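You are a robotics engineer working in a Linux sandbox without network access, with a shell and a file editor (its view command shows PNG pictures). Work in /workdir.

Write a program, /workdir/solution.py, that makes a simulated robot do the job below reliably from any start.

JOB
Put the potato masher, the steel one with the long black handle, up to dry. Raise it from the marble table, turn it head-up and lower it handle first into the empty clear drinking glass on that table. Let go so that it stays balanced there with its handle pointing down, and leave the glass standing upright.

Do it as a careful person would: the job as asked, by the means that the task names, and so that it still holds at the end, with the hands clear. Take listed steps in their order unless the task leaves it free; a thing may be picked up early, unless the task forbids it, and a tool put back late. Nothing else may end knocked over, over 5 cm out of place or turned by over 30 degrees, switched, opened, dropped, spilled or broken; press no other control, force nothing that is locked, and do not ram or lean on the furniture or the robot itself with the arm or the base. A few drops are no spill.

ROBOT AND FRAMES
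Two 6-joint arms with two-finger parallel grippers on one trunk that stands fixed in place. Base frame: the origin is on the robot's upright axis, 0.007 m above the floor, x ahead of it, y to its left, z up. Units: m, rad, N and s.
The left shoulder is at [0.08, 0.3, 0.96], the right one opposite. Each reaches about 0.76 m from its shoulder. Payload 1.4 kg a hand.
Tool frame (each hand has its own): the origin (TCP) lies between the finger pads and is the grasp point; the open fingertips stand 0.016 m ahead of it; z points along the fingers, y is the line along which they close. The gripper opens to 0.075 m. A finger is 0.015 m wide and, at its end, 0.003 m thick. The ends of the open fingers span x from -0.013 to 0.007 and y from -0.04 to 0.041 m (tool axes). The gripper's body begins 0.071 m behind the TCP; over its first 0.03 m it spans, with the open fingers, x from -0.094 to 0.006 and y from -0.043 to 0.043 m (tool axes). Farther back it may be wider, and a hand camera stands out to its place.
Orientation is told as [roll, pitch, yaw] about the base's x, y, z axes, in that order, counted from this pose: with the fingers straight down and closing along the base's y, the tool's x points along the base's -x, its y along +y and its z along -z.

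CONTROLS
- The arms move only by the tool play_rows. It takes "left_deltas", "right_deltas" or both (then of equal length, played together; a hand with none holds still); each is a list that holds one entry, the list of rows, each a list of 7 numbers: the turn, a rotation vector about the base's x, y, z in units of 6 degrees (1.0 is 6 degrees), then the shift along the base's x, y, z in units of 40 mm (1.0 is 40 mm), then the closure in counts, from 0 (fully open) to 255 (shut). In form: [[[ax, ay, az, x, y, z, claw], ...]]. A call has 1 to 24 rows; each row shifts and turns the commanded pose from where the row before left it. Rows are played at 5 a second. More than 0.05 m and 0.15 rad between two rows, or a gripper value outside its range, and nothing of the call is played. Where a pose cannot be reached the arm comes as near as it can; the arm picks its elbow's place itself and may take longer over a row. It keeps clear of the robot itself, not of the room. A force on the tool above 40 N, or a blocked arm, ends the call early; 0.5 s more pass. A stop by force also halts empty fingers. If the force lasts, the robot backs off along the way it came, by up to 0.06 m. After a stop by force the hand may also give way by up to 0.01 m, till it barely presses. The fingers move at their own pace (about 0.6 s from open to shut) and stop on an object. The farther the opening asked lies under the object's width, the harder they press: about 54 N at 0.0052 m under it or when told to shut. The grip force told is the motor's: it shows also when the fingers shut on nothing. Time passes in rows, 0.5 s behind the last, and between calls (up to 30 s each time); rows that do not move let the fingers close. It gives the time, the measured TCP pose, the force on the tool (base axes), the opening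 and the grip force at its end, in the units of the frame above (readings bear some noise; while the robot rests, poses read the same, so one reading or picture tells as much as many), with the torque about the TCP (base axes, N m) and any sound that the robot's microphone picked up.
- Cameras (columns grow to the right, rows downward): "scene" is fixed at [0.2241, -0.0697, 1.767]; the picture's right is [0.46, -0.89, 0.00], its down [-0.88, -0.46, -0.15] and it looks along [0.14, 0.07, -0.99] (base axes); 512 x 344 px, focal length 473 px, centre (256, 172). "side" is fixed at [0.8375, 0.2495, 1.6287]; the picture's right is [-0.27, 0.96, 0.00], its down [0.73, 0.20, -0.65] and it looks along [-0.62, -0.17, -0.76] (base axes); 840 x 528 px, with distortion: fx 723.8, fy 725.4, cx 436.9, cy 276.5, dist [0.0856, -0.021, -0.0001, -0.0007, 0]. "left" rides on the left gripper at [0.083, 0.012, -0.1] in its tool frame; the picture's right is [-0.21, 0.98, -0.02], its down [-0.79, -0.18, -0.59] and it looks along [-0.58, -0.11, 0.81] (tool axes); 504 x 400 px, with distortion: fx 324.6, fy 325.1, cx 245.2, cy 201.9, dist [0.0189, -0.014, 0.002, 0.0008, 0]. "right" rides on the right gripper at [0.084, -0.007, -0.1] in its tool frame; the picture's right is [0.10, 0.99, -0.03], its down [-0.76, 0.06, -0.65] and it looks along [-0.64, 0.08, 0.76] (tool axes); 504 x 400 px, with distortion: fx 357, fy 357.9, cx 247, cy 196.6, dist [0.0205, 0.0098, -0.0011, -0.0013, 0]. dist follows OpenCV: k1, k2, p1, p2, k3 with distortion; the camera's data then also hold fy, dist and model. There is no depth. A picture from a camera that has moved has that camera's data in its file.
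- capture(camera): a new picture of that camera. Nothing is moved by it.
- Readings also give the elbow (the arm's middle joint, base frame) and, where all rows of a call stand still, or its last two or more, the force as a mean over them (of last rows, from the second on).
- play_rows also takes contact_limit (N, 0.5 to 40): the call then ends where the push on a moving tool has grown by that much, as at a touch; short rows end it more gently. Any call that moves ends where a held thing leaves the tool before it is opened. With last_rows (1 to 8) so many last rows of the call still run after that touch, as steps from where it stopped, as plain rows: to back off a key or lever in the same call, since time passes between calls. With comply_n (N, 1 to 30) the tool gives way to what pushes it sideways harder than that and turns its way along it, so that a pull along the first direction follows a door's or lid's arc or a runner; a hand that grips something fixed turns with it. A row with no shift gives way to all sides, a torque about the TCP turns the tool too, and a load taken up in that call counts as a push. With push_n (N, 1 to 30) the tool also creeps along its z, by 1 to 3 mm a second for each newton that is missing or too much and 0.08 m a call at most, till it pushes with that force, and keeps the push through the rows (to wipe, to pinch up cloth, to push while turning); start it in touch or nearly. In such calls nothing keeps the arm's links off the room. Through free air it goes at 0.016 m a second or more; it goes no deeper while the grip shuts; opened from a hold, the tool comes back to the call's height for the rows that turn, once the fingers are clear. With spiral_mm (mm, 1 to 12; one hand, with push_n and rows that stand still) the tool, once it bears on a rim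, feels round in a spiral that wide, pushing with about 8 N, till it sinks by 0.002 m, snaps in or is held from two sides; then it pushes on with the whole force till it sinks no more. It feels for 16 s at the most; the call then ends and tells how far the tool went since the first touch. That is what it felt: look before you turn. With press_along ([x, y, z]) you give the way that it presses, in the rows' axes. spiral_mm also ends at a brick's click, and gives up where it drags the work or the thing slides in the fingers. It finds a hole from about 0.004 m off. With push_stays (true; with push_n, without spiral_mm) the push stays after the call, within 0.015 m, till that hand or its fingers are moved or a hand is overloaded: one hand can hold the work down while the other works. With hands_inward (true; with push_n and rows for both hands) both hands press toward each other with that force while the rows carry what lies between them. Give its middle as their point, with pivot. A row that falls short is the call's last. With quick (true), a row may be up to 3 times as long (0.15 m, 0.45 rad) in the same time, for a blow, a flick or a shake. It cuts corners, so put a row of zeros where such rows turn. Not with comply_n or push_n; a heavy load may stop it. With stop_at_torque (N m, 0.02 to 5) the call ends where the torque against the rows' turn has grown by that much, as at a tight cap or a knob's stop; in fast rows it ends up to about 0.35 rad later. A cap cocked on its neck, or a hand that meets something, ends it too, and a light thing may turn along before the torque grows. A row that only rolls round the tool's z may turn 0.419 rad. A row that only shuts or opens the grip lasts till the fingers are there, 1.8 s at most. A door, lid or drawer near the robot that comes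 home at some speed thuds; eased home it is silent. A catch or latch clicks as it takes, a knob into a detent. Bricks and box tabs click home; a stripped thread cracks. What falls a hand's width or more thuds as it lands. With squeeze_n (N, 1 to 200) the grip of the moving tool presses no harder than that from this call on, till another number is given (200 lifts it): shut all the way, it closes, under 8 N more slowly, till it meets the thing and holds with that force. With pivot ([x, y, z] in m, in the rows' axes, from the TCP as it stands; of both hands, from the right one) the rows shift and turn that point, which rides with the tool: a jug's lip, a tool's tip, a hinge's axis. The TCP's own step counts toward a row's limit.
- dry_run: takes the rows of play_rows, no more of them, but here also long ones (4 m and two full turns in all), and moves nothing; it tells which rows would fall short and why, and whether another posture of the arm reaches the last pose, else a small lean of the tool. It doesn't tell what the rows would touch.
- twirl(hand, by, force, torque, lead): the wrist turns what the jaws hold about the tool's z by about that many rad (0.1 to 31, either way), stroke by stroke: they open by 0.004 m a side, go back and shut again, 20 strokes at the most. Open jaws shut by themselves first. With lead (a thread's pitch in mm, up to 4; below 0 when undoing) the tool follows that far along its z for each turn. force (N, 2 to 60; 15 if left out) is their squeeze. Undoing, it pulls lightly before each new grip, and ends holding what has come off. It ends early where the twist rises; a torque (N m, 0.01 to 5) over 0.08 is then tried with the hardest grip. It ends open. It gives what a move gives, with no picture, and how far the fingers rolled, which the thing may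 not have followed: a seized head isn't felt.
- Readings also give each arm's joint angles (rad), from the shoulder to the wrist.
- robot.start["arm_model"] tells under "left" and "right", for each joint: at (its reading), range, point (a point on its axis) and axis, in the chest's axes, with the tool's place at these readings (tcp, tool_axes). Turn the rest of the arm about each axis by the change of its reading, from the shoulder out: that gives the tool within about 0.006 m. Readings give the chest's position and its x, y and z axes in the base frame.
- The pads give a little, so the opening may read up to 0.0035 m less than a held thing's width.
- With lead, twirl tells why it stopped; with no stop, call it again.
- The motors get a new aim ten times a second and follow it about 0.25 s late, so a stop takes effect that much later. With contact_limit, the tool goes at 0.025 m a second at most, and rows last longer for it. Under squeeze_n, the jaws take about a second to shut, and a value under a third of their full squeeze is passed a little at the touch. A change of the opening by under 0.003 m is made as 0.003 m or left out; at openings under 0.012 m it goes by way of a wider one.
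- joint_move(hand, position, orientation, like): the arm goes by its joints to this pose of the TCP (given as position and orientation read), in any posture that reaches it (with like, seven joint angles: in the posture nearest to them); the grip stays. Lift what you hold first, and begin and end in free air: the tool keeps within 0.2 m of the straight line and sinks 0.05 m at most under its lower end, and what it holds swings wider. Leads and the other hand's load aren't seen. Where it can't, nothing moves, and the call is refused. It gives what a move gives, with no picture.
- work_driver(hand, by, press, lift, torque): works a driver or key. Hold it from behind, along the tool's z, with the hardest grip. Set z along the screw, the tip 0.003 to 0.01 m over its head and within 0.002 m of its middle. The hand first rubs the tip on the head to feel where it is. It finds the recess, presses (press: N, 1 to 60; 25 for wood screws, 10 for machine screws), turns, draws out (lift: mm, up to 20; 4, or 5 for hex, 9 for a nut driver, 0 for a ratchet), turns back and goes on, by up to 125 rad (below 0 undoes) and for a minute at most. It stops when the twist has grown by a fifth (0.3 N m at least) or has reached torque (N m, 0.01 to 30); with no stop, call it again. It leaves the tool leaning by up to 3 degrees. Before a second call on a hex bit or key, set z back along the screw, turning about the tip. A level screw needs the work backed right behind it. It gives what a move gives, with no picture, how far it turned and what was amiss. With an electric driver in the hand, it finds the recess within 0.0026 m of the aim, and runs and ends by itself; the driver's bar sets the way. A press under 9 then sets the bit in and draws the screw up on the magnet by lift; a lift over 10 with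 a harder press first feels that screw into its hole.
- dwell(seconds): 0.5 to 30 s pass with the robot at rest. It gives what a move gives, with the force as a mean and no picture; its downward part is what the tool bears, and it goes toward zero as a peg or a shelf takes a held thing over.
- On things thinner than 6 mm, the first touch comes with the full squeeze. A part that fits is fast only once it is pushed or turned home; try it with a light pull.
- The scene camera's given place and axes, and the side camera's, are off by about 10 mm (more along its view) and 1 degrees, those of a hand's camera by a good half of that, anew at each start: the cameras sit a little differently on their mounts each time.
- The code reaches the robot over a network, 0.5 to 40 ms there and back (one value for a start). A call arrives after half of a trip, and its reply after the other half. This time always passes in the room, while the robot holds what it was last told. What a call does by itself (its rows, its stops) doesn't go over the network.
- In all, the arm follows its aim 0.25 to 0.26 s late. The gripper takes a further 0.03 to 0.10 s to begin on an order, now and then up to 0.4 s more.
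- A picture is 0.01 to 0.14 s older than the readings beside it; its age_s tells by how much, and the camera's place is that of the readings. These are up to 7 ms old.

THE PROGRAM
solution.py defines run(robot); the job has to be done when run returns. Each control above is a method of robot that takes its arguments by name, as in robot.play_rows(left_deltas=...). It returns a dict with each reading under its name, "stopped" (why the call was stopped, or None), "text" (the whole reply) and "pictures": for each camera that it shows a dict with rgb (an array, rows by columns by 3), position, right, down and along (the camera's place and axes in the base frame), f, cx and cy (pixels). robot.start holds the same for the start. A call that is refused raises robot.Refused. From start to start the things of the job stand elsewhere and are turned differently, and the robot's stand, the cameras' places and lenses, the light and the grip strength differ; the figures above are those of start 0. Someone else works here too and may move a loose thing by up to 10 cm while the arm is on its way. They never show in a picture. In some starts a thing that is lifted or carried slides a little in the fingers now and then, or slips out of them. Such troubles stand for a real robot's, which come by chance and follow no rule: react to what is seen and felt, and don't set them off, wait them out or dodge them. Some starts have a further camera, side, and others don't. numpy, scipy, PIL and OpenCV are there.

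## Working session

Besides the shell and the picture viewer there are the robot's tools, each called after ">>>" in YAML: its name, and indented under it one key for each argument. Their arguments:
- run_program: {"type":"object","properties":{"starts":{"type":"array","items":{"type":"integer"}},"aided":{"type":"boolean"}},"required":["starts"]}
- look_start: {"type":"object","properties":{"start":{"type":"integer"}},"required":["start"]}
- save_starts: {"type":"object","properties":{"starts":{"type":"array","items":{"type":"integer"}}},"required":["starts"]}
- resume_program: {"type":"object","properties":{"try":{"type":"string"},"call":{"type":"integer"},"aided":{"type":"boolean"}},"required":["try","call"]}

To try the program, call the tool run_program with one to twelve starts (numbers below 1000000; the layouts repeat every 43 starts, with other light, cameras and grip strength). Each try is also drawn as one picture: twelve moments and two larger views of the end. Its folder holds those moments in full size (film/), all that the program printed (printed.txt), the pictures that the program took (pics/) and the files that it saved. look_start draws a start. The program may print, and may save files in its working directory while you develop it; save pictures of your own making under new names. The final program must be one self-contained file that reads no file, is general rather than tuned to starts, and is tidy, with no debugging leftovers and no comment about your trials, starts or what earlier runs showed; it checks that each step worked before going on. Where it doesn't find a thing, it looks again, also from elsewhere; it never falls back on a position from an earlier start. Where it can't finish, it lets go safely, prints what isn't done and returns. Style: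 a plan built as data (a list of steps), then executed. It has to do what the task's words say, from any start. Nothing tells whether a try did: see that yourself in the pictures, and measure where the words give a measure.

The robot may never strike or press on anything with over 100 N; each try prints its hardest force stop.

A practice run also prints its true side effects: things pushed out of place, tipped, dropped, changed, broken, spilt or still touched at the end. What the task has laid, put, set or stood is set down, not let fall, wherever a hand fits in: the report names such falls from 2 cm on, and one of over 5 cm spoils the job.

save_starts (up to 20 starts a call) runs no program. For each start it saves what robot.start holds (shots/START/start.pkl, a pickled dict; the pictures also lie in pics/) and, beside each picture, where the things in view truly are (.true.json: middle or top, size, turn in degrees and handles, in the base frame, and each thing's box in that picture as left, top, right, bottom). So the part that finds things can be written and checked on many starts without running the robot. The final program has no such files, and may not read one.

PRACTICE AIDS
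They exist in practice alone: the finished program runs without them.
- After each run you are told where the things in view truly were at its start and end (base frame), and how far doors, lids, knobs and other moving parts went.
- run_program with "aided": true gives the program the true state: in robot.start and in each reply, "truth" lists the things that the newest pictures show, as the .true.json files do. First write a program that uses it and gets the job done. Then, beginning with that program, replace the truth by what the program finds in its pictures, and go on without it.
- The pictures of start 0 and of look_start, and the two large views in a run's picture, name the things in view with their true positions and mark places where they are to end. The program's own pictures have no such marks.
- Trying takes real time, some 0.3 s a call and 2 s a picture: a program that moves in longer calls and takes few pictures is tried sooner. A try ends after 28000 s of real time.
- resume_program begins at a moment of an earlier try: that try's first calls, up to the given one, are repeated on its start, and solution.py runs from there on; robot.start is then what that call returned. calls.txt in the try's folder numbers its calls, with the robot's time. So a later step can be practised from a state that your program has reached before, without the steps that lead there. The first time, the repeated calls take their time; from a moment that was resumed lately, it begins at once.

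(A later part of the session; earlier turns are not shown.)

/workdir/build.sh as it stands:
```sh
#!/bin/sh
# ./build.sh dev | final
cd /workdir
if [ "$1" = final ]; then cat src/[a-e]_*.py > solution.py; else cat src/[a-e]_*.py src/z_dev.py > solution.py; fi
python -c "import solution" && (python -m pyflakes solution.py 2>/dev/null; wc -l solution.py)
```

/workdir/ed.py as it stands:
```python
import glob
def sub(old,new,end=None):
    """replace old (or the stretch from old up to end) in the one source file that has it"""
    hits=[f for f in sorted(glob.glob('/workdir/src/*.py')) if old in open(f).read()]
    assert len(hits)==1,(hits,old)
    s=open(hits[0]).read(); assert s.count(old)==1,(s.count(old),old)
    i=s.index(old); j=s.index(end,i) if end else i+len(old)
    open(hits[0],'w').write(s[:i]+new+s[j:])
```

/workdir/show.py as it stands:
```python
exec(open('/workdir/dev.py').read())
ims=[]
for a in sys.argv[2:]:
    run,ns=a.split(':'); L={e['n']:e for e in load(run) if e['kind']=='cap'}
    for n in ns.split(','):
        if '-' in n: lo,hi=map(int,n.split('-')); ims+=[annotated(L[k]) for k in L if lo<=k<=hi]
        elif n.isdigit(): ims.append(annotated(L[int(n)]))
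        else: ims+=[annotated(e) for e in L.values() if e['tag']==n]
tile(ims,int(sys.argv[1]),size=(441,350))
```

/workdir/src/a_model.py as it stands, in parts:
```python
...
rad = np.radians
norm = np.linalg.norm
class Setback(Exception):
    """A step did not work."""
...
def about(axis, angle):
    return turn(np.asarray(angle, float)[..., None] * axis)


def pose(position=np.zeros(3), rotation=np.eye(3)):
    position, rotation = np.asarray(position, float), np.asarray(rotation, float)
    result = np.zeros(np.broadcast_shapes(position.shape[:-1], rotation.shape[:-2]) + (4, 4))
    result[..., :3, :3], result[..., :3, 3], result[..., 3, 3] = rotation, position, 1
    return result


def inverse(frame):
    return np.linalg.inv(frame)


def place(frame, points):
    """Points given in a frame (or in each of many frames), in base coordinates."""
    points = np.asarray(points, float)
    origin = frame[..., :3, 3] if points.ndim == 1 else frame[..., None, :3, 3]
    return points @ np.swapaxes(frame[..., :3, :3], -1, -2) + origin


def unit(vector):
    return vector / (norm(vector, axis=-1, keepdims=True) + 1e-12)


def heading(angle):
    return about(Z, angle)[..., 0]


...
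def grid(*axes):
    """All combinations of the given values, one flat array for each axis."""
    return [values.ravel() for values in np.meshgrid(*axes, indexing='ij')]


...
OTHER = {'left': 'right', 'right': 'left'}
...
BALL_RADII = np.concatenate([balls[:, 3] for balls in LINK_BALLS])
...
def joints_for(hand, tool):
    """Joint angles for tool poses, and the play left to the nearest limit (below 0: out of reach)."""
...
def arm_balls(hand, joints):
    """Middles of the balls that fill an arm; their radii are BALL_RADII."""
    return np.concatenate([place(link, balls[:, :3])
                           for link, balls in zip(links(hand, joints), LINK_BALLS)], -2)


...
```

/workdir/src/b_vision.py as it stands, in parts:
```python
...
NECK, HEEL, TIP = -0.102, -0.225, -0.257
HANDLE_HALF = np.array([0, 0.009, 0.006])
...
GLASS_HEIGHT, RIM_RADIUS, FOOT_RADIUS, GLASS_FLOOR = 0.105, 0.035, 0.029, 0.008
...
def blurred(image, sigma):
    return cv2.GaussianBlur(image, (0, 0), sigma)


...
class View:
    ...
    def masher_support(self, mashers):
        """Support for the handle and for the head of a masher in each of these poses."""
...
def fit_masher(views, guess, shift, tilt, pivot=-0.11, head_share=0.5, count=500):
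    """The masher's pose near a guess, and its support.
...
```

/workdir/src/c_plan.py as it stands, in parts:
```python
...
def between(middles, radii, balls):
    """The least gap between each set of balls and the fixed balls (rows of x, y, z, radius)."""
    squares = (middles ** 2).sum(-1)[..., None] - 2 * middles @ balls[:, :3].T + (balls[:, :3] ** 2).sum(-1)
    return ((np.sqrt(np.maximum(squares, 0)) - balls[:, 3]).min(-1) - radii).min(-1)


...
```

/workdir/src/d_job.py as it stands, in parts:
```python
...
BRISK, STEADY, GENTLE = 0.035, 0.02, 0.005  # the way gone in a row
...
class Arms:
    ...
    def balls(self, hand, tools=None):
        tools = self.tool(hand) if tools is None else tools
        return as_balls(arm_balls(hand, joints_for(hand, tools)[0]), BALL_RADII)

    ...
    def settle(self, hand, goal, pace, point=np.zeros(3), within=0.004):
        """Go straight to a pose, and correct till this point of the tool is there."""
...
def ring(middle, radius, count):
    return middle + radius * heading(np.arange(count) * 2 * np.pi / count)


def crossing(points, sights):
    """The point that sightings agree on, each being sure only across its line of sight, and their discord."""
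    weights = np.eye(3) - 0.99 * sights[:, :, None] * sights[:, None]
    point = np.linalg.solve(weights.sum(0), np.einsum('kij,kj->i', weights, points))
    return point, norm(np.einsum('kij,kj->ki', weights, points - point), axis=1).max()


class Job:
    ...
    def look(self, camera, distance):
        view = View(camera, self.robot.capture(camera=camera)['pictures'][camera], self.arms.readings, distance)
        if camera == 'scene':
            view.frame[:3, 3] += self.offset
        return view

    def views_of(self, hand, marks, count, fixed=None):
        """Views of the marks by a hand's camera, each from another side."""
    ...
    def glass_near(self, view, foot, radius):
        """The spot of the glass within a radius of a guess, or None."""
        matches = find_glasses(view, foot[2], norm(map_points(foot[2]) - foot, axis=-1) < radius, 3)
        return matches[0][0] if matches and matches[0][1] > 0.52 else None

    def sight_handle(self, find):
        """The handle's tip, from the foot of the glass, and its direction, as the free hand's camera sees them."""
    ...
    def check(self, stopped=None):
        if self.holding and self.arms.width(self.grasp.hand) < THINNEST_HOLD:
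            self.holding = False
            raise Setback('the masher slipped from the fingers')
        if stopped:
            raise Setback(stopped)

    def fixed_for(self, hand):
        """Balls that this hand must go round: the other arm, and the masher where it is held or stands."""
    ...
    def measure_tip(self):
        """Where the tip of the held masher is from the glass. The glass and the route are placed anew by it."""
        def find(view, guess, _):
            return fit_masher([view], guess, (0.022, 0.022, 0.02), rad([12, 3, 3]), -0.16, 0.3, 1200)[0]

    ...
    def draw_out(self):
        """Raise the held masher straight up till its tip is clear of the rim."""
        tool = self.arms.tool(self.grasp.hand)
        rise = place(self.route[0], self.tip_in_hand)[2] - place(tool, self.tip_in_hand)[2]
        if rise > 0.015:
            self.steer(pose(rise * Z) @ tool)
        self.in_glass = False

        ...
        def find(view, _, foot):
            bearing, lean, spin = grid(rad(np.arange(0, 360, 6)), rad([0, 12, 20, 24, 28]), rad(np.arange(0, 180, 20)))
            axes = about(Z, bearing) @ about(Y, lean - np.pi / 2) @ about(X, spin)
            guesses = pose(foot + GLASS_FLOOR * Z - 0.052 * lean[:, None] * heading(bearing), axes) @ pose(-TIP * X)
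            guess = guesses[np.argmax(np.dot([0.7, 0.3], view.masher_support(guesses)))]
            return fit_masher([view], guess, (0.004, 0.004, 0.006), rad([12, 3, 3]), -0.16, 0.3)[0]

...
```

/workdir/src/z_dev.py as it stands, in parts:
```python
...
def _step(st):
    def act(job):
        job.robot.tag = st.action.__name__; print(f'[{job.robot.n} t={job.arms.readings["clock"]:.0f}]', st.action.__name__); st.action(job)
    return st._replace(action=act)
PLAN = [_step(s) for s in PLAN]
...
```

```bash
cd /workdir && cat src/d_job.py
```

```text
# ---------------------------------------------------------------- moving

ROW_TURN, ROW_SHIFT = rad(6), 0.04  # the units of a row
BRISK, STEADY, GENTLE = 0.035, 0.02, 0.005  # the way gone in a row
PARKED = {hand: links(hand, [0.9 * side, -0.45, 2.05, 1.0, 0, 0])[-1] for hand, side in SIDE.items()}


class Arms:
    """Moves the arms. Rows are counted from the measured pose, so each move makes up for the sag so far."""

    def __init__(self, robot):
        self.robot, self.readings = robot, robot.start
        self.claw = dict.fromkeys(SIDE, 0)

    def tool(self, hand):
        return read_tool(self.readings, hand)

    def width(self, hand):
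        return self.readings[hand + '_width']

    def balls(self, hand, tools=None):
        tools = self.tool(hand) if tools is None else tools
        return as_balls(arm_balls(hand, joints_for(hand, tools)[0]), BALL_RADII)

    def play(self, hand, steps, **options):
        rows = [[*map(float, step), self.claw[hand]] for step in steps]
        self.readings = self.robot.play_rows(**{hand + '_deltas': [rows]}, **options)
        return self.readings['stopped']

    def grip(self, hand, opening):
        claw = round(255 * (1 - opening / WIDE_OPEN))
        if claw != self.claw[hand]:
            self.claw[hand] = claw
            self.play(hand, np.zeros((3, 6)))

    def follow(self, hand, way, pace, **options):
        """Lead the tool along close-set poses. Returns why it was stopped, or None."""
        effort = np.maximum(norm(np.diff(way[:, :3, 3], axis=0), axis=1), norm(turn_between(way[:-1], way[1:]), axis=1) / 3.3)
        done = np.concatenate([[0], np.cumsum(effort + 1e-9)])
        way = way[np.searchsorted(done, np.linspace(0, done[-1], int(done[-1] / pace) + 2))]
        steps = np.hstack([turn_between(way[:-1], way[1:]) / ROW_TURN, np.diff(way[:, :3, 3], axis=0) / ROW_SHIFT])
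        for rows in np.array_split(np.arange(len(steps)), (len(steps) + 23) // 24):
            stopped = self.play(hand, steps[rows], **options)
            if stopped:
                return stopped
            tool, aim = self.tool(hand), way[rows[-1] + 1]
            if norm((tool - aim)[:3, 3]) > 0.035 or norm(turn_between(tool, aim)) > 0.2:
                return 'the arm fell short'
        return None

    def line(self, hand, goal, pace, **options):
        return self.follow(hand, blend(self.tool(hand), goal, np.linspace(0, 1, 200)), pace, **options)

    def settle(self, hand, goal, pace, point=np.zeros(3), within=0.004):
        """Go straight to a pose, and correct till this point of the tool is there."""
        for _ in range(4):
            if norm(place(self.tool(hand), point) - place(goal, point)) < within:
                break
            stopped = self.line(hand, goal, pace)
            if stopped:
                return stopped
        return None

    def feel(self, hand, goal, pace):
        """Go toward a pose step by step. True if the tool comes to bear on something.

        The force reading is mostly friction, so a touch is told by the soft arm no longer following.
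        """
        start = self.tool(hand)
        shift = (goal - start)[:3, 3]
        count = int(norm(shift) / pace) + 1
        step, pace = np.hstack([turn_between(start, goal) / ROW_TURN, shift / ROW_SHIFT]) / count, norm(shift) / count
        lag, slack = 0, 0.018
        for _ in range(count):
            before = self.tool(hand)
            stopped = self.play(hand, [step])
            gone = (self.tool(hand) - before)[:3, 3] @ unit(shift)
            lag, slack = (0, 0.006) if gone > 0.45 * pace else (lag + pace - gone, slack)
            if stopped or lag > slack:
                self.play(hand, [-0.6 * lag / pace * step])
                return True
        return False


# ---------------------------------------------------------------- the job

TABLE_GUESS = 0.76  # where the search begins; the hand's camera and the fingers find the true height
THINNEST_HOLD = 0.0006


def ring(middle, radius, count):
    return middle + radius * heading(np.arange(count) * 2 * np.pi / count)


def crossing(points, sights):
    """The point that sightings agree on, each being sure only across its line of sight, and their discord."""
    weights = np.eye(3) - 0.99 * sights[:, :, None] * sights[:, None]
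    point = np.linalg.solve(weights.sum(0), np.einsum('kij,kj->i', weights, points))
    return point, norm(np.einsum('kij,kj->ki', weights, points - point), axis=1).max()


class Job:
    """What is known about the room, and the steps that work in it."""

    def __init__(self, robot):
        self.robot, self.arms = robot, Arms(robot)
        self.lenses = {hand: (View(hand, robot.start['pictures'][hand], robot.start, 1), self.arms.tool(hand))
                       for hand in SIDE}
        unknown = np.ones((len(MAP_X), len(MAP_Y)), bool)
        self.room = Room(TABLE_GUESS, unknown, unknown)
        self.offset = np.zeros(3)  # what the hands have found the scene camera to be off by
        self.masher = self.grasp = self.route = None
        self.holding = self.in_glass = False

    # Looking.

    def look(self, camera, distance):
        view = View(camera, self.robot.capture(camera=camera)['pictures'][camera], self.arms.readings, distance)
        if camera == 'scene':
            view.frame[:3, 3] += self.offset
        return view

    def views_of(self, hand, marks, count, fixed=None):
        """Views of the marks by a hand's camera, each from another side."""
        fixed = self.fixed_for(hand) if fixed is None else fixed
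        tools, sights, merit = plan_vantages(self.room, hand, self.lenses[hand], marks, fixed)
        joints = joints_for(hand, tools)[0]
        apart = np.full(len(tools), rad(40))
        for _ in range(count):
            if not (apart > rad(14)).any():
                return
            effort = norm(joints - joints_for(hand, self.arms.tool(hand))[0], axis=1)
            best = np.argmax(np.where(apart > rad(14), merit + 3 * apart - 0.3 * effort, -np.inf))
            apart = np.minimum(apart, np.arccos(np.clip(sights @ sights[best], -1, 1)))
            try:
                way = plan_way(self.room, hand, self.arms.tool(hand), tools[best], self.fixed_for(hand))
            except Setback:
                continue
            self.check(self.arms.follow(hand, way, BRISK))
            yield self.look(hand, 0.3)

    def overviews(self, first):
        """Views in which to search the table: the fixed cameras, then the hands' cameras."""
        yield first
        if 'side' in self.robot.start['pictures']:
            yield self.look('side', 1.0)
        for hand, side in SIDE.items():
            for x, y in ((0.45, 0.1), (0.68, 0.08), (0.55, 0.33)):
                yield from self.views_of(hand, ring([x, y * side, self.room.level], 0.16, 12), 1)
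            self.travel(hand, PARKED[hand])

    def glass_near(self, view, foot, radius):
        """The spot of the glass within a radius of a guess, or None."""
        matches = find_glasses(view, foot[2], norm(map_points(foot[2]) - foot, axis=-1) < radius, 3)
        return matches[0][0] if matches and matches[0][1] > 0.52 else None

    def sight_handle(self, find):
        """The handle's tip, from the foot of the glass, and its direction, as the free hand's camera sees them."""
        hand, foot = self.grasp.hand, self.room.glass
        masher = self.arms.tool(hand) @ inverse(self.grasp.held) if self.holding else self.masher
        marks = np.vstack([ring(foot, 0.05, 6), ring(foot + GLASS_HEIGHT * Z, 0.055, 8),
                           ring(place(masher, HEEL * X), 0.025, 6), ring(place(masher, NECK * X), 0.02, 4)])
        fixed = self.fixed_for(OTHER[hand])
        if self.holding:
            fixed = np.vstack([fixed, self.arms.balls(hand, self.route)])
        sightings = []
        for view in self.views_of(OTHER[hand], marks, 6, fixed):
            seen_foot = self.glass_near(view, foot, 0.15)
            seen = None if seen_foot is None else find(view, masher, seen_foot)
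            if seen is None or view.masher_support(seen[None])[0] < 0.5:
                continue
            ends = place(seen, [HEEL * X, NECK * X])
            sightings.append((ends - seen_foot, unit(ends - view.eye)))
            for earlier in reversed(sightings[:-1]):
                points, sights = np.moveaxis([earlier, sightings[-1]], 0, 2)
                (heel, discord), (neck, _) = map(crossing, points, sights)
                if sights[0, 0] @ sights[0, 1] < np.cos(rad(20)) and discord < 0.006 + 0.04 * norm(heel[:2]):
                    return heel + (TIP - HEEL) * unit(neck - heel), unit(neck - heel)
        raise Setback('the handle and the glass are not to be seen together')

    # Moving.

    def check(self, stopped=None):
        if self.holding and self.arms.width(self.grasp.hand) < THINNEST_HOLD:
            self.holding = False
            raise Setback('the masher slipped from the fingers')
        if stopped:
            raise Setback(stopped)

    def fixed_for(self, hand):
        """Balls that this hand must go round: the other arm, and the masher where it is held or stands."""
        balls = [self.arms.balls(OTHER[hand])]
        if self.holding and hand != self.grasp.hand:
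            masher = self.arms.tool(self.grasp.hand) @ inverse(self.grasp.held)
            balls.append(as_balls(place(masher, MASHER_BALLS[:, :3]), MASHER_BALLS[:, 3] + 0.01))
        elif self.in_glass and not self.holding:
            heights = np.array([0.13, 0.17, 0.21])
            balls += [as_balls(ring(self.room.glass + height * Z, 0.45 * height - 0.03, 8), 0.05) for height in heights]
        return np.vstack(balls)

    def travel(self, hand, goal):
        held = self.grasp.held if self.holding and hand == self.grasp.hand else None
        stopped = None
        for _ in range(2):
            way = plan_way(self.room, hand, self.arms.tool(hand), goal, self.fixed_for(hand), held)
            stopped = self.arms.follow(hand, way, BRISK if held is None else STEADY)
            self.check()
            if not stopped:
                break
        self.check(stopped)

    def steer(self, goal):
        """Move the held masher straight to a pose; the free arm makes way where it has to."""
        hand = self.grasp.hand
        swept = self.arms.balls(hand, blend(self.arms.tool(hand), goal, np.linspace(0, 1, 5)))
        if between(swept[:, :3], swept[:, 3], self.arms.balls(OTHER[hand])) < 0.02:
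            self.travel(OTHER[hand], PARKED[OTHER[hand]])
        self.check(self.arms.settle(hand, goal, 2 * GENTLE, self.tip_in_hand))

    def touch_down(self, hand, height):
        """Lower the hand till it bears on something. Returns how far above the expected height that is."""
        goal = self.arms.tool(hand)
        goal[2, 3] = height - 0.04
        self.arms.feel(hand, goal, GENTLE)
        self.check()
        return self.arms.tool(hand)[2, 3] - height

    def lay_down(self):
        """Lower the level masher to the table, let go and draw the hand back."""
        hand = self.grasp.hand
        self.touch_down(hand, self.room.level + FINGERTIP)
        self.holding = False
        self.arms.grip(hand, GRASP_OPENING)
        self.arms.line(hand, hovering(self.arms.tool(hand)), STEADY)

    @property
    def up(self):
        return np.sign(self.grasp.held[0, 1])

    @property
    def tip_in_hand(self):
        return self.up * TIP * Y

    def replan_route(self):
        self.route, rating = plan_route(self.grasp.hand, self.room.glass, self.up)
        if rating < -0.2:
            raise Setback('the glass is out of reach')

    def measure_tip(self):
        """Where the tip of the held masher is from the glass. The glass and the route are placed anew by it."""
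        def find(view, guess, _):
            return fit_masher([view], guess, (0.022, 0.022, 0.02), rad([12, 3, 3]), -0.16, 0.3, 1200)[0]

        tip, _ = self.sight_handle(find)
        self.room.glass = place(self.arms.tool(self.grasp.hand), self.tip_in_hand) - tip
        self.replan_route()
        return tip

    # The steps.

    def free_hands(self):
        """Lay the masher back on the table if it is held."""
        if not self.holding:
            return
        hand, held = self.grasp.hand, self.grasp.held
        self.travel(OTHER[hand], PARKED[OTHER[hand]])
        if self.in_glass:
            self.draw_out()
        masher = self.arms.tool(hand) @ inverse(held)
        if masher[2, 3] > self.room.level + 0.09 or self.room.masher_clearance(masher) < 0:
            spots = np.concatenate([[self.masher], free_spots(self.room)])
            merit = rate_grasps(self.room, hand, spots @ held) + 10 * np.minimum(self.room.masher_clearance(spots), 0.07)
            self.travel(hand, pose(LIFT * Z) @ spots[np.argmax(merit - norm(spots - self.masher, axis=(1, 2)) / 4)] @ held)
        self.lay_down()

    def clear_view(self):
        for hand in sorted(SIDE, key=lambda hand: self.grasp is not None and hand == self.grasp.hand):
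            tool = self.arms.tool(hand)
            if tool[2, 3] < self.room.level + 0.08:
                self.arms.grip(hand, GRASP_OPENING)
                self.arms.line(hand, hovering(tool, self.room.level + 0.11 - tool[2, 3]), STEADY)
            if norm((tool - PARKED[hand])[:3, 3]) > 0.04:
                self.travel(hand, PARKED[hand])
            self.arms.grip(hand, WIDE_OPEN)

    def survey(self):
        level, known = TABLE_GUESS + self.offset[2], self.room.glass
        scene = self.look('scene', 1.0)
        top, things = map_table(scene, level)
        cells = map_points(level)
        self.room = Room(level, top, things, known)
        in_reach = np.min([norm((cells - shoulder)[..., :2], axis=-1) for shoulder in SHOULDER.values()], 0) < 0.9
        region = in_reach & (cells[..., 0] > 0.2) & (top | (scene.at(scene.open, cells) < 0.5))

        def hidden_by(points, radii):
            shadows = scene.eye + (points - scene.eye) * (level - scene.eye[2]) / (points[:, 2:] - scene.eye[2])
            return between(cells[..., None, :], 0, as_balls(shadows, radii)) < 0

        for view in self.overviews(scene):
            masher, support = find_lying_masher(view, level, region)
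            if support > 0.58:
                break
        else:
            raise Setback('the masher is not to be seen on the table')
        middle = place(masher, NECK * X)
        ray = middle - view.eye
        slide = ray * (level + place(LYING, NECK * X)[2] - middle[2]) / ray[2]
        self.masher, self.in_glass = pose(slide) @ laid_flat(masher, NECK), False
        under_masher = hidden_by(place(self.masher, MASHER_BALLS[:, :3]), MASHER_BALLS[:, 3] + 0.024)
        glass = self.find_glass(scene, region & ~under_masher, known)
        under_glass = hidden_by(glass + np.linspace(0, GLASS_HEIGHT, 4)[:, None] * Z, RIM_RADIUS + 0.024)
        self.room = Room(level, top, things & ~under_masher & ~under_glass, glass)

    def find_glass(self, scene, region, known):
        """The first likely spot of the glass that is known already or that a hand's camera bears out."""
        level = self.room.level
        for view in self.overviews(scene):
            for foot, support in find_glasses(view, level, region, 4):
                if support < 0.5:
                    break
                ray = foot + GLASS_HEIGHT * Z - view.eye
                foot = foot + ray * (level - foot[2]) / ray[2]
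                if known is not None and norm((foot - known)[:2]) < 0.015:
                    return foot
                hand = min(SIDE, key=lambda hand: norm(foot - SHOULDER[hand]))
                self.room.glass = foot
                marks = np.vstack([ring(foot, 0.07, 8), ring(foot + GLASS_HEIGHT * Z, 0.07, 8)])
                if any(self.glass_near(near, foot, 0.07) is not None for near in self.views_of(hand, marks, 2)):
                    return foot
        raise Setback('the glass is not to be seen')

    def approach(self):
        """Choose a grasp and bring the open fingers close over it, guided by the hand's camera."""
        self.grasp = plan_grasp(self.room, self.masher)
        hand, approach = self.grasp.hand, self.grasp.approach
        if norm((self.arms.tool(OTHER[hand]) - PARKED[OTHER[hand]])[:3, 3]) > 0.04:
            self.travel(OTHER[hand], PARKED[OTHER[hand]])
        self.travel(hand, hovering(self.masher @ approach))
        self.sight_grasp(0.018)
        self.arms.grip(hand, GRASP_OPENING)
        self.check(self.arms.settle(hand, hovering(self.masher @ approach, 0.05), STEADY, within=0.008))
        self.sight_grasp(0.006)

    def sight_grasp(self, spread):
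        hand, approach, _, spot = self.grasp
        along = approach[0, 3]
        view = self.look(hand, 0.2)
        masher, _ = fit_masher([view], self.masher, (spread, spread, 0.7 * spread), rad([3, 3, 3]), along, 0.5, 1200)
        handle, head = view.masher_support(masher[None])
        if head < 0.45 and (handle < 0.55 or along > NECK):
            raise Setback('the masher is not where it was')
        shift = place(masher, along * X) - place(self.masher, along * X)
        self.masher, self.offset = laid_flat(masher, along), self.offset + shift
        self.room.move(shift)
        if spot is not None:
            self.grasp = self.grasp._replace(spot=pose(shift * [0.5, 0.5, 1]) @ spot)
        tool = self.masher @ approach
        if joints_for(hand, tool)[1] < 0.02 or self.room.hand_clearance(tool) < 0.004:
            raise Setback('this grasp is out of reach')

    def take(self):
        hand, approach, held, _ = self.grasp
        tool, by_handle = self.masher @ approach, held[0, 3] < NECK
        self.check(self.arms.settle(hand, pose(0.026 * Z) @ tool, 2 * GENTLE))
        if abs(self.touch_down(hand, tool[2, 3])) > 0.02:
            raise Setback('the fingers did not meet the table where it should be')
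        if by_handle:
            self.arms.grip(hand, 0.032)
            self.touch_down(hand, tool[2, 3])
        self.arms.grip(hand, 0)
        thinnest, thickest = (0.008, 0.026) if by_handle else (THINNEST_HOLD, 0.007)
        if not thinnest < self.arms.width(hand) < thickest:
            raise Setback('the fingers missed the masher')
        self.holding = True
        self.check(self.arms.settle(hand, pose(LIFT * Z) @ self.arms.tool(hand), 2 * GENTLE, within=0.008))

    def shift(self):
        hand, _, held, spot = self.grasp
        self.check(self.arms.settle(hand, pose(LIFT * Z) @ spot @ held, 3 * GENTLE, within=0.01))
        self.lay_down()

    def upend(self):
        self.replan_route()
        self.travel(self.grasp.hand, self.route[0])
        self.steer(self.route[0])

    def draw_out(self):
        """Raise the held masher straight up till its tip is clear of the rim."""
        tool = self.arms.tool(self.grasp.hand)
        rise = place(self.route[0], self.tip_in_hand)[2] - place(tool, self.tip_in_hand)[2]
        if rise > 0.015:
            self.steer(pose(rise * Z) @ tool)
        self.in_glass = False

    def centre(self):
        for _ in range(4):
            self.draw_out()
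            tip = self.measure_tip()
            self.draw_out()
            self.steer(self.route[0])
            if norm(tip[:2]) < 0.012:
                return
        raise Setback('the handle does not come to rest over the glass')

    def enter(self):
        self.in_glass = True
        blocked = self.arms.feel(self.grasp.hand, self.route[1], 2 * GENTLE)
        self.check()
        if blocked:
            raise Setback('the handle met something on its way in')
        tip = self.measure_tip()
        if norm(tip[:2]) > RIM_RADIUS - 0.004 or tip[2] > GLASS_HEIGHT:
            raise Setback('the handle is not in the glass')
        self.steer(self.route[1])

    def seat(self):
        self.steer(self.route[2])
        if self.touch_down(self.grasp.hand, self.route[3][2, 3] + GLASS_FLOOR) > 0.016:
            raise Setback('the handle does not reach the floor of the glass')

    def release(self):
        hand = self.grasp.hand
        tool = self.arms.tool(hand)
        self.masher, self.holding = tool @ inverse(self.grasp.held), False
        self.arms.grip(hand, WIDE_OPEN)
        self.arms.line(hand, tool @ pose(-0.04 * Z), GENTLE)
        self.arms.line(hand, tool @ pose(-0.1 * Z), 2 * GENTLE)

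    def verify(self):
        def find(view, _, foot):
            bearing, lean, spin = grid(rad(np.arange(0, 360, 6)), rad([0, 12, 20, 24, 28]), rad(np.arange(0, 180, 20)))
            axes = about(Z, bearing) @ about(Y, lean - np.pi / 2) @ about(X, spin)
            guesses = pose(foot + GLASS_FLOOR * Z - 0.052 * lean[:, None] * heading(bearing), axes) @ pose(-TIP * X)
            guess = guesses[np.argmax(np.dot([0.7, 0.3], view.masher_support(guesses)))]
            return fit_masher([view], guess, (0.004, 0.004, 0.006), rad([12, 3, 3]), -0.16, 0.3)[0]

        tip, axis = self.sight_handle(find)
        at_rim = tip + axis * (GLASS_HEIGHT - tip[2]) / axis[2]
        if axis[2] < np.cos(rad(40)) or tip[2] > 0.035 or max(norm(tip[:2]), norm(at_rim[:2])) > RIM_RADIUS + 0.008:
            raise Setback('the masher does not stand in the glass')
```

```bash
cd /workdir && cat src/e_run.py src/z_dev.py; cat runs/009_start17/trace.txt | cut -c1-220 | head -150
```

```text
# ---------------------------------------------------------------- the plan

# A step is skipped unless its condition holds. The work goes on with the step named under "then",
# else with the next one; after a setback it goes on with the step named under "retry".
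Step = namedtuple('Step', 'name action condition then retry', defaults=(None, None, 'free the hands'))
PLAN = [
    Step('free the hands', Job.free_hands),
    Step('draw the arms out of the view', Job.clear_view),
    Step('find the masher and the glass', Job.survey),
    Step('bring a hand over the masher', Job.approach),
    Step('take the masher and raise it', Job.take),
    Step('lay it within easy reach', Job.shift, lambda job: job.grasp.spot is not None, then='free the hands'),
    Step('turn it head-up', Job.upend),
    Step('centre its handle over the glass', Job.centre),
    Step('lower the handle into the glass', Job.enter, retry='centre its handle over the glass'),
    Step('set it on the floor of the glass', Job.seat, retry='centre its handle over the glass'),
    Step('let go', Job.release),
    Step('see that it stands in the upright glass', Job.verify),
    Step('draw the arms clear', Job.clear_view, retry='draw the arms clear'),
]
MOST_SETBACKS, MOST_STEPS = 9, 110


def give_up(job, index, errors):
    for action in (Job.free_hands, Job.clear_view):
        try:
            action(job)
        except errors as error:
            print(f'While giving up: {error}.')
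    print('Not done: ' + '; '.join(step.name for step in PLAN[index:] if step.condition is None) + '.')


def run(robot):
    job, errors = Job(robot), (Setback, robot.Refused)
    names = [step.name for step in PLAN]
    index = setbacks = 0
    for _ in range(MOST_STEPS):
        if index == len(PLAN):
            print('Done: the masher stands handle down in the glass.')
            return
        step = PLAN[index]
        if step.condition and not step.condition(job):
            index += 1
            continue
        try:
            step.action(job)
            index = names.index(step.then) if step.then else index + 1
        except errors as error:
            print(f'Could not {step.name}: {error}.')
            setbacks += 1
            if setbacks == MOST_SETBACKS:
                break
            index = names.index(step.retry)
    give_up(job, index, errors)


# ================================================================ practice wrapper
import pickle, time, traceback
np.set_printoptions(precision=3, suppress=True, linewidth=220)
_LOG = []; _TRUTH = {}
def _mm(v): return np.round(np.asarray(v) * 1e3).astype(int)
def _tm(m):
    M = pose(m['centre'], about(Z, rad(m['yaw'])) @ about(Y, -rad(m['tilt'])))
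    a = unit(np.array(m['centre']) - m['handles'][0])
    if m['tilt'] > 30 and M[:2, 0] @ a[:2] < 0: M = pose(m['centre'], about(Z, rad(m['yaw'] + 180)) @ about(Y, -rad(m['tilt'])))
    if m['tilt'] > 82: M[:3, 0] = a
    return M @ pose(.128 * X)
def _tg(g): return np.array([*g['centre'][:2], g['foot_top_z'][0]])
class _Spy:
    def __init__(s, r): s._r = r; s.start = r.start; s.Refused = r.Refused; s.last = r.start; s.tag = ''; s.n = 0
    def capture(s, camera):
        o = s._r.capture(camera=camera); s.n += 1
        for t in o.get('truth') or []: _TRUTH[t['name']] = t
        p = dict(o['pictures'][camera]); p['rgb'] = cv2.imencode('.png', p['rgb'])[1]
        _LOG.append(dict(kind='cap', n=s.n, tag=s.tag, camera=camera, pic=p, readings={k: v for k, v in s.last.items() if k not in ('pictures', 'truth')},
                         truth={t['name']: t for t in o.get('truth') or []}))
        return o
    def __getattr__(s, name):
        def call(**kw):
            s.last = o = getattr(s._r, name)(**kw); s.n += 1
            _LOG.append(dict(kind=name, n=s.n, tag=s.tag, kw=kw, out={k: v for k, v in o.items() if k not in ('pictures', 'truth')}))
            for l in o['text'].split('\n'):
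                if 'reach' in l or 'heard' in l or ('stopped' in l and 'as much as' not in l): print('   !', s.n, l)
            return o
        return call
def _wrap(owner, name, after):
    f = owner[name] if isinstance(owner, dict) else getattr(owner, name)
    def g(*a, **k):
        r = f(*a, **k)
        try: after(r, *a)
        except Exception: traceback.print_exc()
        return r
    if isinstance(owner, dict): owner[name] = g
    else: setattr(owner, name, g)
def _note(key, value):
    [e for e in _LOG if e['kind'] == 'cap'][-1].setdefault(key, []).append(value)
def _a_fit(r, views, guess, *a):
    _note('masher', (r[0], r[1], guess, a))
    if len(a) > 2: print('   fit %.2f' % r[1], np.ravel(views[0].masher_support(r[0][None])).round(2), 'moved', _mm(place(r[0], a[2] * X) - place(guess, a[2] * X)))
def _a_glass(r, view, level, region, count):
    _note('glass', (r, map_points(level)[region].mean(0))); print('   glass', [(_mm(a).tolist(), round(float(b), 2)) for a, b in r[:2]])
def _a_sight(r, job, *a):
    t = ''
    if 'potato masher' in _TRUTH and 'juice glass' in _TRUTH:
        M = _tm(_TRUTH['potato masher']); t = ('true', _mm(place(M, TIP * X) - _tg(_TRUTH['juice glass'])), M[:3, 0])
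    print('   tip', _mm(r[0]), r[1], *t)
def _a_grasp(g, room, M):
    print('   masher', _mm(M[:3, 3]), 'yaw %.0f' % np.degrees(bearing_of(M[:3, 0])), g.hand, 'at', _mm(g.held[:2, 3]), 'tilt %.0f roll %.0f skew %.0f' % tuple(np.degrees([np.arccos(-g.held[2, 2]), np.arcsin(g.held[2, 1]), turn_between(g.held, g.approach)[2]])),
          'ease %.2f' % rate_grasps(room, g.hand, (M @ g.approach)[None])[0], 'direct' if g.spot is None else ('to', _mm(g.spot[:3, 3]), round(np.degrees(bearing_of(g.spot[:3, 0])))))
_wrap(globals(), 'fit_masher', _a_fit); _wrap(globals(), 'find_glasses', _a_glass); _wrap(Job, 'sight_handle', _a_sight); _wrap(globals(), 'plan_grasp', _a_grasp)
_wrap(globals(), 'find_lying_masher', lambda r, *a: print('   lying %.2f' % r[1]))
_wrap(Job, 'touch_down', lambda r, *a: print('   touch', _mm(r)))
_wrap(Arms, 'grip', lambda r, arms, hand, o: o == 0 and print('   width', arms.width(hand), arms.readings[hand + '_finger_force']))
def _step(st):
    def act(job):
        job.robot.tag = st.action.__name__; print(f'[{job.robot.n} t={job.arms.readings["clock"]:.0f}]', st.action.__name__); st.action(job)
    return st._replace(action=act)
PLAN = [_step(s) for s in PLAN]
_run = run
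def run(robot):
    try: _run(_Spy(robot))
    finally:
        pickle.dump(_LOG, open('log.pkl', 'wb')); open('trace.txt', 'w').write('\n'.join(_OUT) + '\n')
_OUT = []; _print = print
def print(*a):
    t = ' '.join(map(str, a)); _OUT.append(t)
    if t[0] not in ' [': _print(t[:110])
[0 t=0] free_hands
[0 t=0] clear_view
[2 t=5] survey
   lying 0.87
   glass [([695, 139, 767], 0.88), ([688, 138, 774], 0.8)]
   glass [([698, 146, 767], 0.87), ([696, 148, 769], 0.83)]
[5 t=12] approach
   masher [361 -69 781] yaw 155 left at [0 0] tilt 20 roll 0 skew 0 ease 1.00 direct
   fit 0.62 [0.41 0.85] moved [5 2 4]
   fit 0.58 [0.35 0.82] moved [-1 -1 -3]
[10 t=17] take
   touch 3
   width 0.0025 57.1
[22 t=28] upend
[27 t=44] centre
   glass [([689, 148, 777], 0.71), ([686, 142, 782], 0.67)]
   fit 0.61 [0.68 0.49] moved [28 -3 -1]
   glass [([716, 161, 754], 0.66), ([691, 156, 761], 0.65)]
   fit 0.40 [0.42 0.39] moved [-29   3   2]
   glass [([684, 147, 770], 0.74), ([681, 144, 773], 0.69)]
   fit 0.69 [0.86 0.46] moved [ 30  28 -12]
   glass [([698, 192, 757], 0.72), ([689, 142, 782], 0.65)]
   fit 0.34 [0.43 0.2 ] moved [-12  22  33]
Could not centre its handle over the glass: the handle and the glass are not to be seen together.
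[38 t=66] free_hands
   touch 1
[63 t=102] clear_view
[66 t=109] survey
   lying 0.87
   glass [([699, 139, 768], 0.88), ([701, 141, 766], 0.77)]
[67 t=109] approach
   masher [372 -74 782] yaw 154 left at [0 0] tilt 29 roll 0 skew 0 ease 1.00 direct
   fit 0.64 [0.43 0.85] moved [4 3 0]
   fit 0.57 [0.34 0.81] moved [-4 -2 -2]
[73 t=119] take
   touch 4
   width 0.0025 56.4
[85 t=131] upend
[90 t=145] centre
   glass [([684, 147, 771], 0.73), ([681, 144, 773], 0.69)]
   fit 0.71 [0.85 0.52] moved [ 19  22 -11]
   glass [([720, 157, 754], 0.69), ([684, 152, 771], 0.65)]
   fit 0.42 [0.45 0.36] moved [-22   1  -4]
   glass [([700, 193, 755], 0.68), ([691, 155, 771], 0.66)]
   fit 0.36 [0.42 0.23] moved [2 5 8]
   glass [([690, 147, 778], 0.71), ([688, 143, 781], 0.67)]
   fit 0.59 [0.68 0.45] moved [36  4 -5]
Could not centre its handle over the glass: the handle and the glass are not to be seen together.
[99 t=160] free_hands
   touch 4
[123 t=195] clear_view
[126 t=202] survey
   lying 0.88
   glass [([698, 141, 768], 0.88), ([701, 140, 766], 0.78)]
[127 t=202] approach
   masher [379 -78 780] yaw 150 left at [0 0] tilt 29 roll 0 skew 0 ease 0.60 direct
   fit 0.62 [0.45 0.8 ] moved [5 0 0]
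   fit 0.57 [0.35 0.81] moved [-4 -1 -1]
[133 t=213] take
   touch 6
   width 0.0025 57.0
[145 t=224] upend
[149 t=238] centre
   glass [([684, 146, 771], 0.74), ([681, 143, 774], 0.69)]
   fit 0.71 [0.85 0.5 ] moved [ 31  26 -14]
   glass [([720, 157, 753], 0.69), ([680, 151, 773], 0.63)]
   fit 0.46 [0.48 0.44] moved [-10   4  -6]
   glass [([701, 194, 754], 0.71), ([691, 144, 781], 0.67)]
   fit 0.35 [0.41 0.22] moved [3 4 8]
   glass [([687, 147, 780], 0.7), ([686, 146, 781], 0.69)]
   fit 0.58 [0.66 0.45] moved [39  7 -8]
Could not centre its handle over the glass: the handle and the glass are not to be seen together.
[158 t=253] free_hands
   touch 4
[182 t=288] clear_view
[185 t=296] survey
   lying 0.87
   glass [([699, 139, 765], 0.88), ([703, 141, 762], 0.78)]
[186 t=296] approach
   masher [362 -56 779] yaw 146 left at [0 0] tilt 10 roll 0 skew 0 ease 0.76 direct
   fit 0.61 [0.37 0.88] moved [ -8 -13   5]
   fit 0.60 [0.33 0.87] moved [-1  0 -3]
[191 t=305] take
   touch 3
   width 0.0025 56.7
[203 t=317] upend
[208 t=332] centre
   glass [([687, 148, 779], 0.69), ([686, 146, 781], 0.68)]
   fit 0.60 [0.66 0.49] moved [25  1 -1]
   glass [([681, 150, 775], 0.68), ([724, 167, 756], 0.64)]
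   fit 0.52 [0.66 0.2 ] moved [ 1 22  7]
   glass [([684, 148, 771], 0.73), ([681, 144, 773], 0.7)]
   fit 0.67 [0.83 0.35] moved [16 14 -3]
   glass [([696, 185, 761], 0.74), ([688, 145, 780], 0.72)]
   fit 0.48 [0.59 0.33] moved [52 19 -7]
   tip [ 63  32 119] [ 0.005 -0.047  0.999] true [  2   3 149] [ 0.    -0.088  0.996]
   glass [([679, 141, 792], 0.7), ([672, 128, 802], 0.64)]
   fit 0.57 [0.65 0.44] moved [43  7 -8]
   glass [([667, 141, 785], 0.71), ([672, 147, 804], 0.53)]
   fit 0.69 [0.82 0.52] moved [ 25  24 -27]
   glass [([684, 131, 791], 0.7), ([688, 151, 798], 0.53)]
   fit 0.46 [0.55 0.35] moved [ 58   8 -12]
   tip [ 10   7 132] [-0.017 -0.101  0.995] true [-59 -25 187] [ 0.    -0.091  0.996]
   glass [([671, 127, 804], 0.68), ([676, 136, 798], 0.65)]
   fit 0.60 [0.67 0.5 ] moved [ 41   5 -11]
   glass [([650, 150, 822], 0.71), ([648, 151, 820], 0.67)]
   fit 0.52 [0.68 0.24] moved [22 27 -1]
   tip [ -4 -20 154] [-0.043 -0.115  0.992] true [-66 -32 210] [ 0.    -0.091  0.996]
   glass [([659, 146, 792], 0.56), ([691, 150, 812], 0.46)]
   fit 0.55 [0.71 0.22] moved [11 26 -2]
   glass [([673, 123, 804], 0.86), ([677, 129, 801], 0.8)]
   fit 0.57 [0.66 0.43] moved [46  0  0]
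   tip [  8   9 166] [-0.044 -0.075  0.996] true [-64 -14 213] [ 0.    -0.091  0.996]
Could not centre its handle over the glass: the handle does not come to rest over the glass.
[244 t=384] free_hands
   touch 0
[267 t=417] clear_view
[269 t=422] survey
   lying 0.87
   glass [([690, 126, 769], 0.88), ([694, 126, 765], 0.78)]
   glass [([699, 147, 775], 0.9), ([698, 148, 776], 0.84)]
[272 t=430] approach
   masher [355 -24 782] yaw 144 left at [0 0] tilt 10 roll 0 skew 0 ease 1.00 direct
   fit 0.63 [0.47 0.81] moved [-1 -2  3]
   fit 0.56 [0.3  0.83] moved [ 0  3 -2]
[278 t=439] take
   touch 1
   width 0.0025 57.0
[292 t=452] upend
[297 t=467] centre
   glass [([686, 149, 779], 0.69), ([684, 146, 782], 0.67)]
   fit 0.62 [0.69 0.49] moved [27  1  0]
   glass [([684, 150, 774], 0.68), ([724, 166, 756], 0.63)]
   fit 0.52 [0.67 0.17] moved [-3 19 10]
   tip [ 43   7 127] [0.034 0.036 0.999] true [ -2   2 149] [ 0.03  -0.09   0.995]
   glass [([678, 143, 782], 0.8), ([679, 144, 780], 0.71)]
   fit 0.59 [0.67 0.46] moved [-7 -5 -8]
   glass [([690, 135, 786], 0.72), ([691, 142, 784], 0.65)]
   fit 0.38 [0.46 0.21] moved [1 8 6]
   glass [([684, 145, 785], 0.74), ([679, 136, 793], 0.67)]
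   fit 0.59 [0.67 0.49] moved [ 51  18 -15]
   glass [([675, 156, 776], 0.69), ([661, 154, 810], 0.55)]
   fit 0.48 [0.64 0.21] moved [13 24  4]
Could not centre its handle over the glass: the handle and the glass are not to be seen together.
[315 t=503] free_hands
   touch -1
[339 t=536] clear_view
[341 t=542] survey
   lying 0.88
   glass [([689, 128, 770], 0.88), ([691, 129, 770], 0.78)]
```

```bash
cd /workdir && python show.py 3 009_start17:27-38,208-216 && ls runs/009_start17 runs/009_start17/film
```

```text
runs/009_start17:
calls.txt
film
film.png
log.pkl
pics
printed.txt
solution.py
trace.txt

runs/009_start17/film:
00_0s.png
01_27s.png
02_66s.png
03_117s.png
04_171s.png
05_229s.png
06_312s.png
07_422s.png
08_541s.png
09_673s.png
10_786s.png
11_920s.png
```

View /workdir/tmp/a.png

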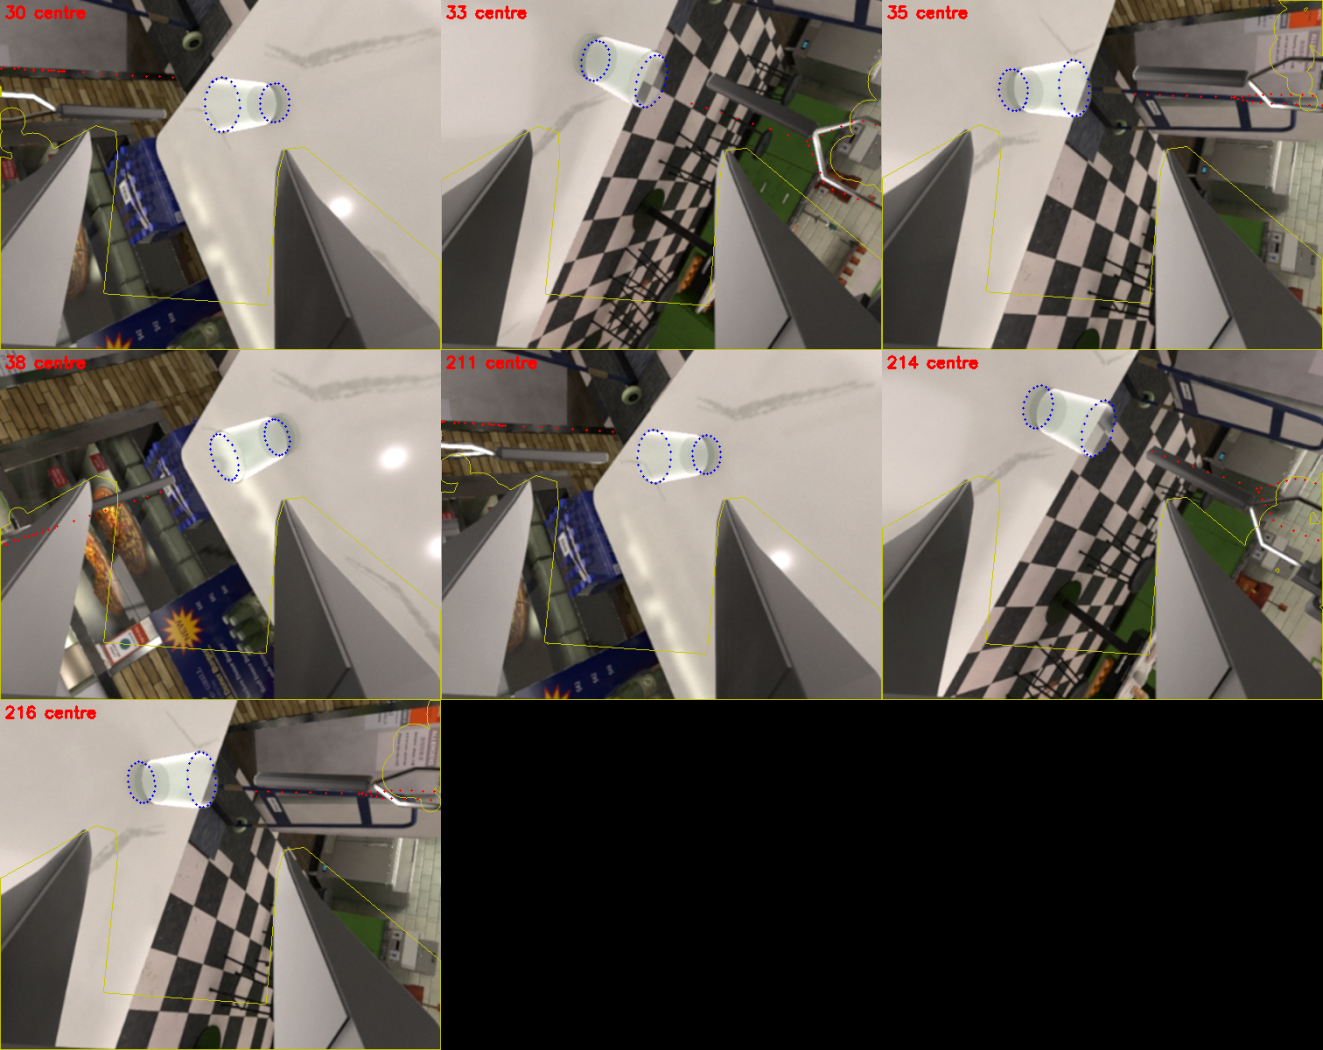

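```bash
cd /workdir && cp -r src tmp/src_009 && cat > tmp/e1.py <<'EOF'
import sys; sys.path.insert(0,'/workdir')
from ed import sub
sub('''class View:
    """A picture with its camera, its edges and the part of it that the robot leaves open."""

    def __init__(self, name, picture, readings, distance):
''','''def log_colour(picture):
    return np.log(np.asarray(picture['rgb'], np.float32) + 12)


class View:
    """A picture with its camera, its edges and the part of it that the robot leaves open."""

    def __init__(self, name, picture, readings, distance):
        self.name, self.picture, self.readings, self.distance = name, picture, readings, distance
''')
sub('''        colour = np.log(np.asarray(picture['rgb'], np.float32) + 12)
''','''        colour = log_colour(picture)
''')
sub('''    def left_open(self, name, readings):''','''    def against(self, other):
        """This view, black where it differs from another one from the same place and white elsewhere."""
        step = blurred(log_colour(self.picture) - log_colour(other.picture), 1.2)
        change = norm(step - np.median(step, (0, 1)), axis=2, keepdims=True)
        shade = 30 + 200 / (1 + (change / (0.06 + 3 * np.median(change))) ** 4)
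        return View(self.name, {**self.picture, 'rgb': np.repeat(shade, 3, 2)}, self.readings, self.distance)

    def left_open(self, name, readings):''')
sub('''    def sight_handle(self, find):''','''    def sight_handle(self, find):
        """The handle's tip, from the foot of the glass, and its direction, as the free hand's camera sees them."""
        hand, foot = self.grasp.hand, self.room.glass
        heel, neck = place(self.believed_masher, HANDLE_ENDS)
        marks = np.vstack([ring(foot, 0.05, 6), ring(foot + GLASS_HEIGHT * Z, 0.055, 8),
                           ring(heel, 0.035, 6), ring(neck, 0.03, 4)])
        fixed = self.fixed_for(OTHER[hand])
        if self.holding:
            fixed = np.vstack([fixed, self.arms.balls(hand, self.route)])
        sightings = []
        for view in self.views_of(OTHER[hand], marks, 6, fixed):
            seen_foot, believed = self.glass_near(view, foot, 0.15), self.believed_masher
            seen = None if seen_foot is None else find(view, seen_foot)
            if seen is None:
                continue
            errors = place(seen, HANDLE_ENDS) - seen_foot - (place(believed, HANDLE_ENDS) - foot)
            sight = unit(seen_foot + GLASS_HEIGHT * Z - view.eye)
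            for earlier_errors, earlier_sight in reversed(sightings):
                sights = np.array([earlier_sight, sight])
                (at_heel, discord), (at_neck, _) = (crossing(np.array(pair), sights) for pair in zip(earlier_errors, errors))
                if earlier_sight @ sight < np.cos(rad(20)) and discord < 0.006 + 0.04 * norm(at_heel[:2]):
                    heel, neck = place(self.believed_masher, HANDLE_ENDS) - foot + [at_heel, at_neck]
                    return heel + (TIP - HEEL) * unit(neck - heel), unit(neck - heel)
            sightings.append((errors, sight))
        raise Setback('the handle and the glass are not to be seen together')

    def find_held(self, view, _):
        """The held masher in a view, or None. It is told from the room behind it by moving it aside."""
        hand, guess = self.grasp.hand, self.believed_masher
        tool = self.arms.tool(hand)
        aside = pose(0.04 * np.outer([1, -1], unit(np.cross(Z, guess[:3, 3] - view.eye)))) @ tool
        joints, play = joints_for(hand, aside)
        gap = between(arm_balls(hand, joints), BALL_RADII, self.arms.balls(view.name))
        self.check(self.arms.settle(hand, aside[np.argmax(np.minimum(play, 4 * gap - 0.08))], 2 * GENTLE, self.tip_in_hand, 0.01))
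        other = self.look(view.name, view.distance)
        views = [view.against(other), other.against(view)]
        views[1].frame = tool @ inverse(self.arms.tool(hand)) @ view.frame
        self.check(self.arms.settle(hand, tool, 2 * GENTLE, self.tip_in_hand, 0.01))
        seen, _ = fit_masher(views, guess, (0.022, 0.022, 0.01), rad([12, 3, 3]), -0.16, 0.3, 1200)
        seen, _ = fit_masher(views[:1], seen, (0.003, 0.003, 0.01), rad([5, 1.5, 1.5]), -0.16, 0.3)
        if views[0].masher_support(seen[None])[0] < 0.5:
            return None
        ray = place(seen, HEEL * X) - view.eye
        return pose(unit(ray) * norm(place(guess, HEEL * X) - view.eye) - ray) @ seen

    def find_entered(self, view, foot):
        """The held masher in a view, about where it should be from the glass, or None."""
        guess = pose(foot - self.room.glass) @ self.believed_masher
        seen, _ = fit_masher([view], guess, (0.007, 0.007, 0.007), rad([12, 3, 3]), HEEL, 0.3)
        return seen if view.masher_support(seen[None])[0] > 0.3 else None

    def find_standing(self, view, foot):
        """The masher as it stands in the glass in a view, or None."""
        bearing, lean, spin = grid(rad(np.arange(0, 360, 6)), rad([0, 12, 20, 24, 28]), rad(np.arange(0, 180, 20)))
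        axes = about(Z, bearing) @ about(Y, lean - np.pi / 2) @ about(X, spin)
        guesses = pose(foot + GLASS_FLOOR * Z - 0.052 * lean[:, None] * heading(bearing), axes) @ pose(-TIP * X)
        guess = guesses[np.argmax(np.dot([0.7, 0.3], view.masher_support(guesses)))]
        seen, _ = fit_masher([view], guess, (0.004, 0.004, 0.006), rad([12, 3, 3]), -0.16, 0.3)
        return seen if view.masher_support(seen[None])[0] > 0.3 else None

''','''    # Moving.''')
sub('''    @property
    def up(self):''','''    @property
    def believed_masher(self):
        return self.arms.tool(self.grasp.hand) @ inverse(self.grasp.held) if self.holding else self.masher

    @property
    def up(self):''')
sub('''    def measure_tip(self):''','''    def measure_tip(self, find):
        """Where the tip of the held masher is from the glass. The glass and the route are placed anew by it."""
''','''        tip, _ = self.sight_handle(find)''')
sub('''            tip = self.measure_tip()
            self.draw_out()''','''            tip = self.measure_tip(self.find_held)
            self.draw_out()''')
sub('''        tip = self.measure_tip()
''','''        tip = self.measure_tip(self.find_entered)
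''')
sub('''        def find(view, _, foot):''','''        tip, axis = self.sight_handle(self.find_standing)
''','''        at_rim =''')
sub('''(GLASS_HEIGHT - 0.03) * Z, 0.03 * Z''','''0.04 * Z, 0.03 * Z''')
sub('''HANDLE_HALF = np.array([0, 0.009, 0.006])''','''HANDLE_ENDS, HANDLE_HALF = np.array([HEEL * X, NECK * X]), np.array([0, 0.009, 0.006])''')
sub('''PLAN = [_step(s) for s in PLAN]''','''PLAN = [_step(s) for s in PLAN]
MOST_SETBACKS = 4''')
EOF
python tmp/e1.py && ./build.sh dev
```

```text
1338 solution.py
```

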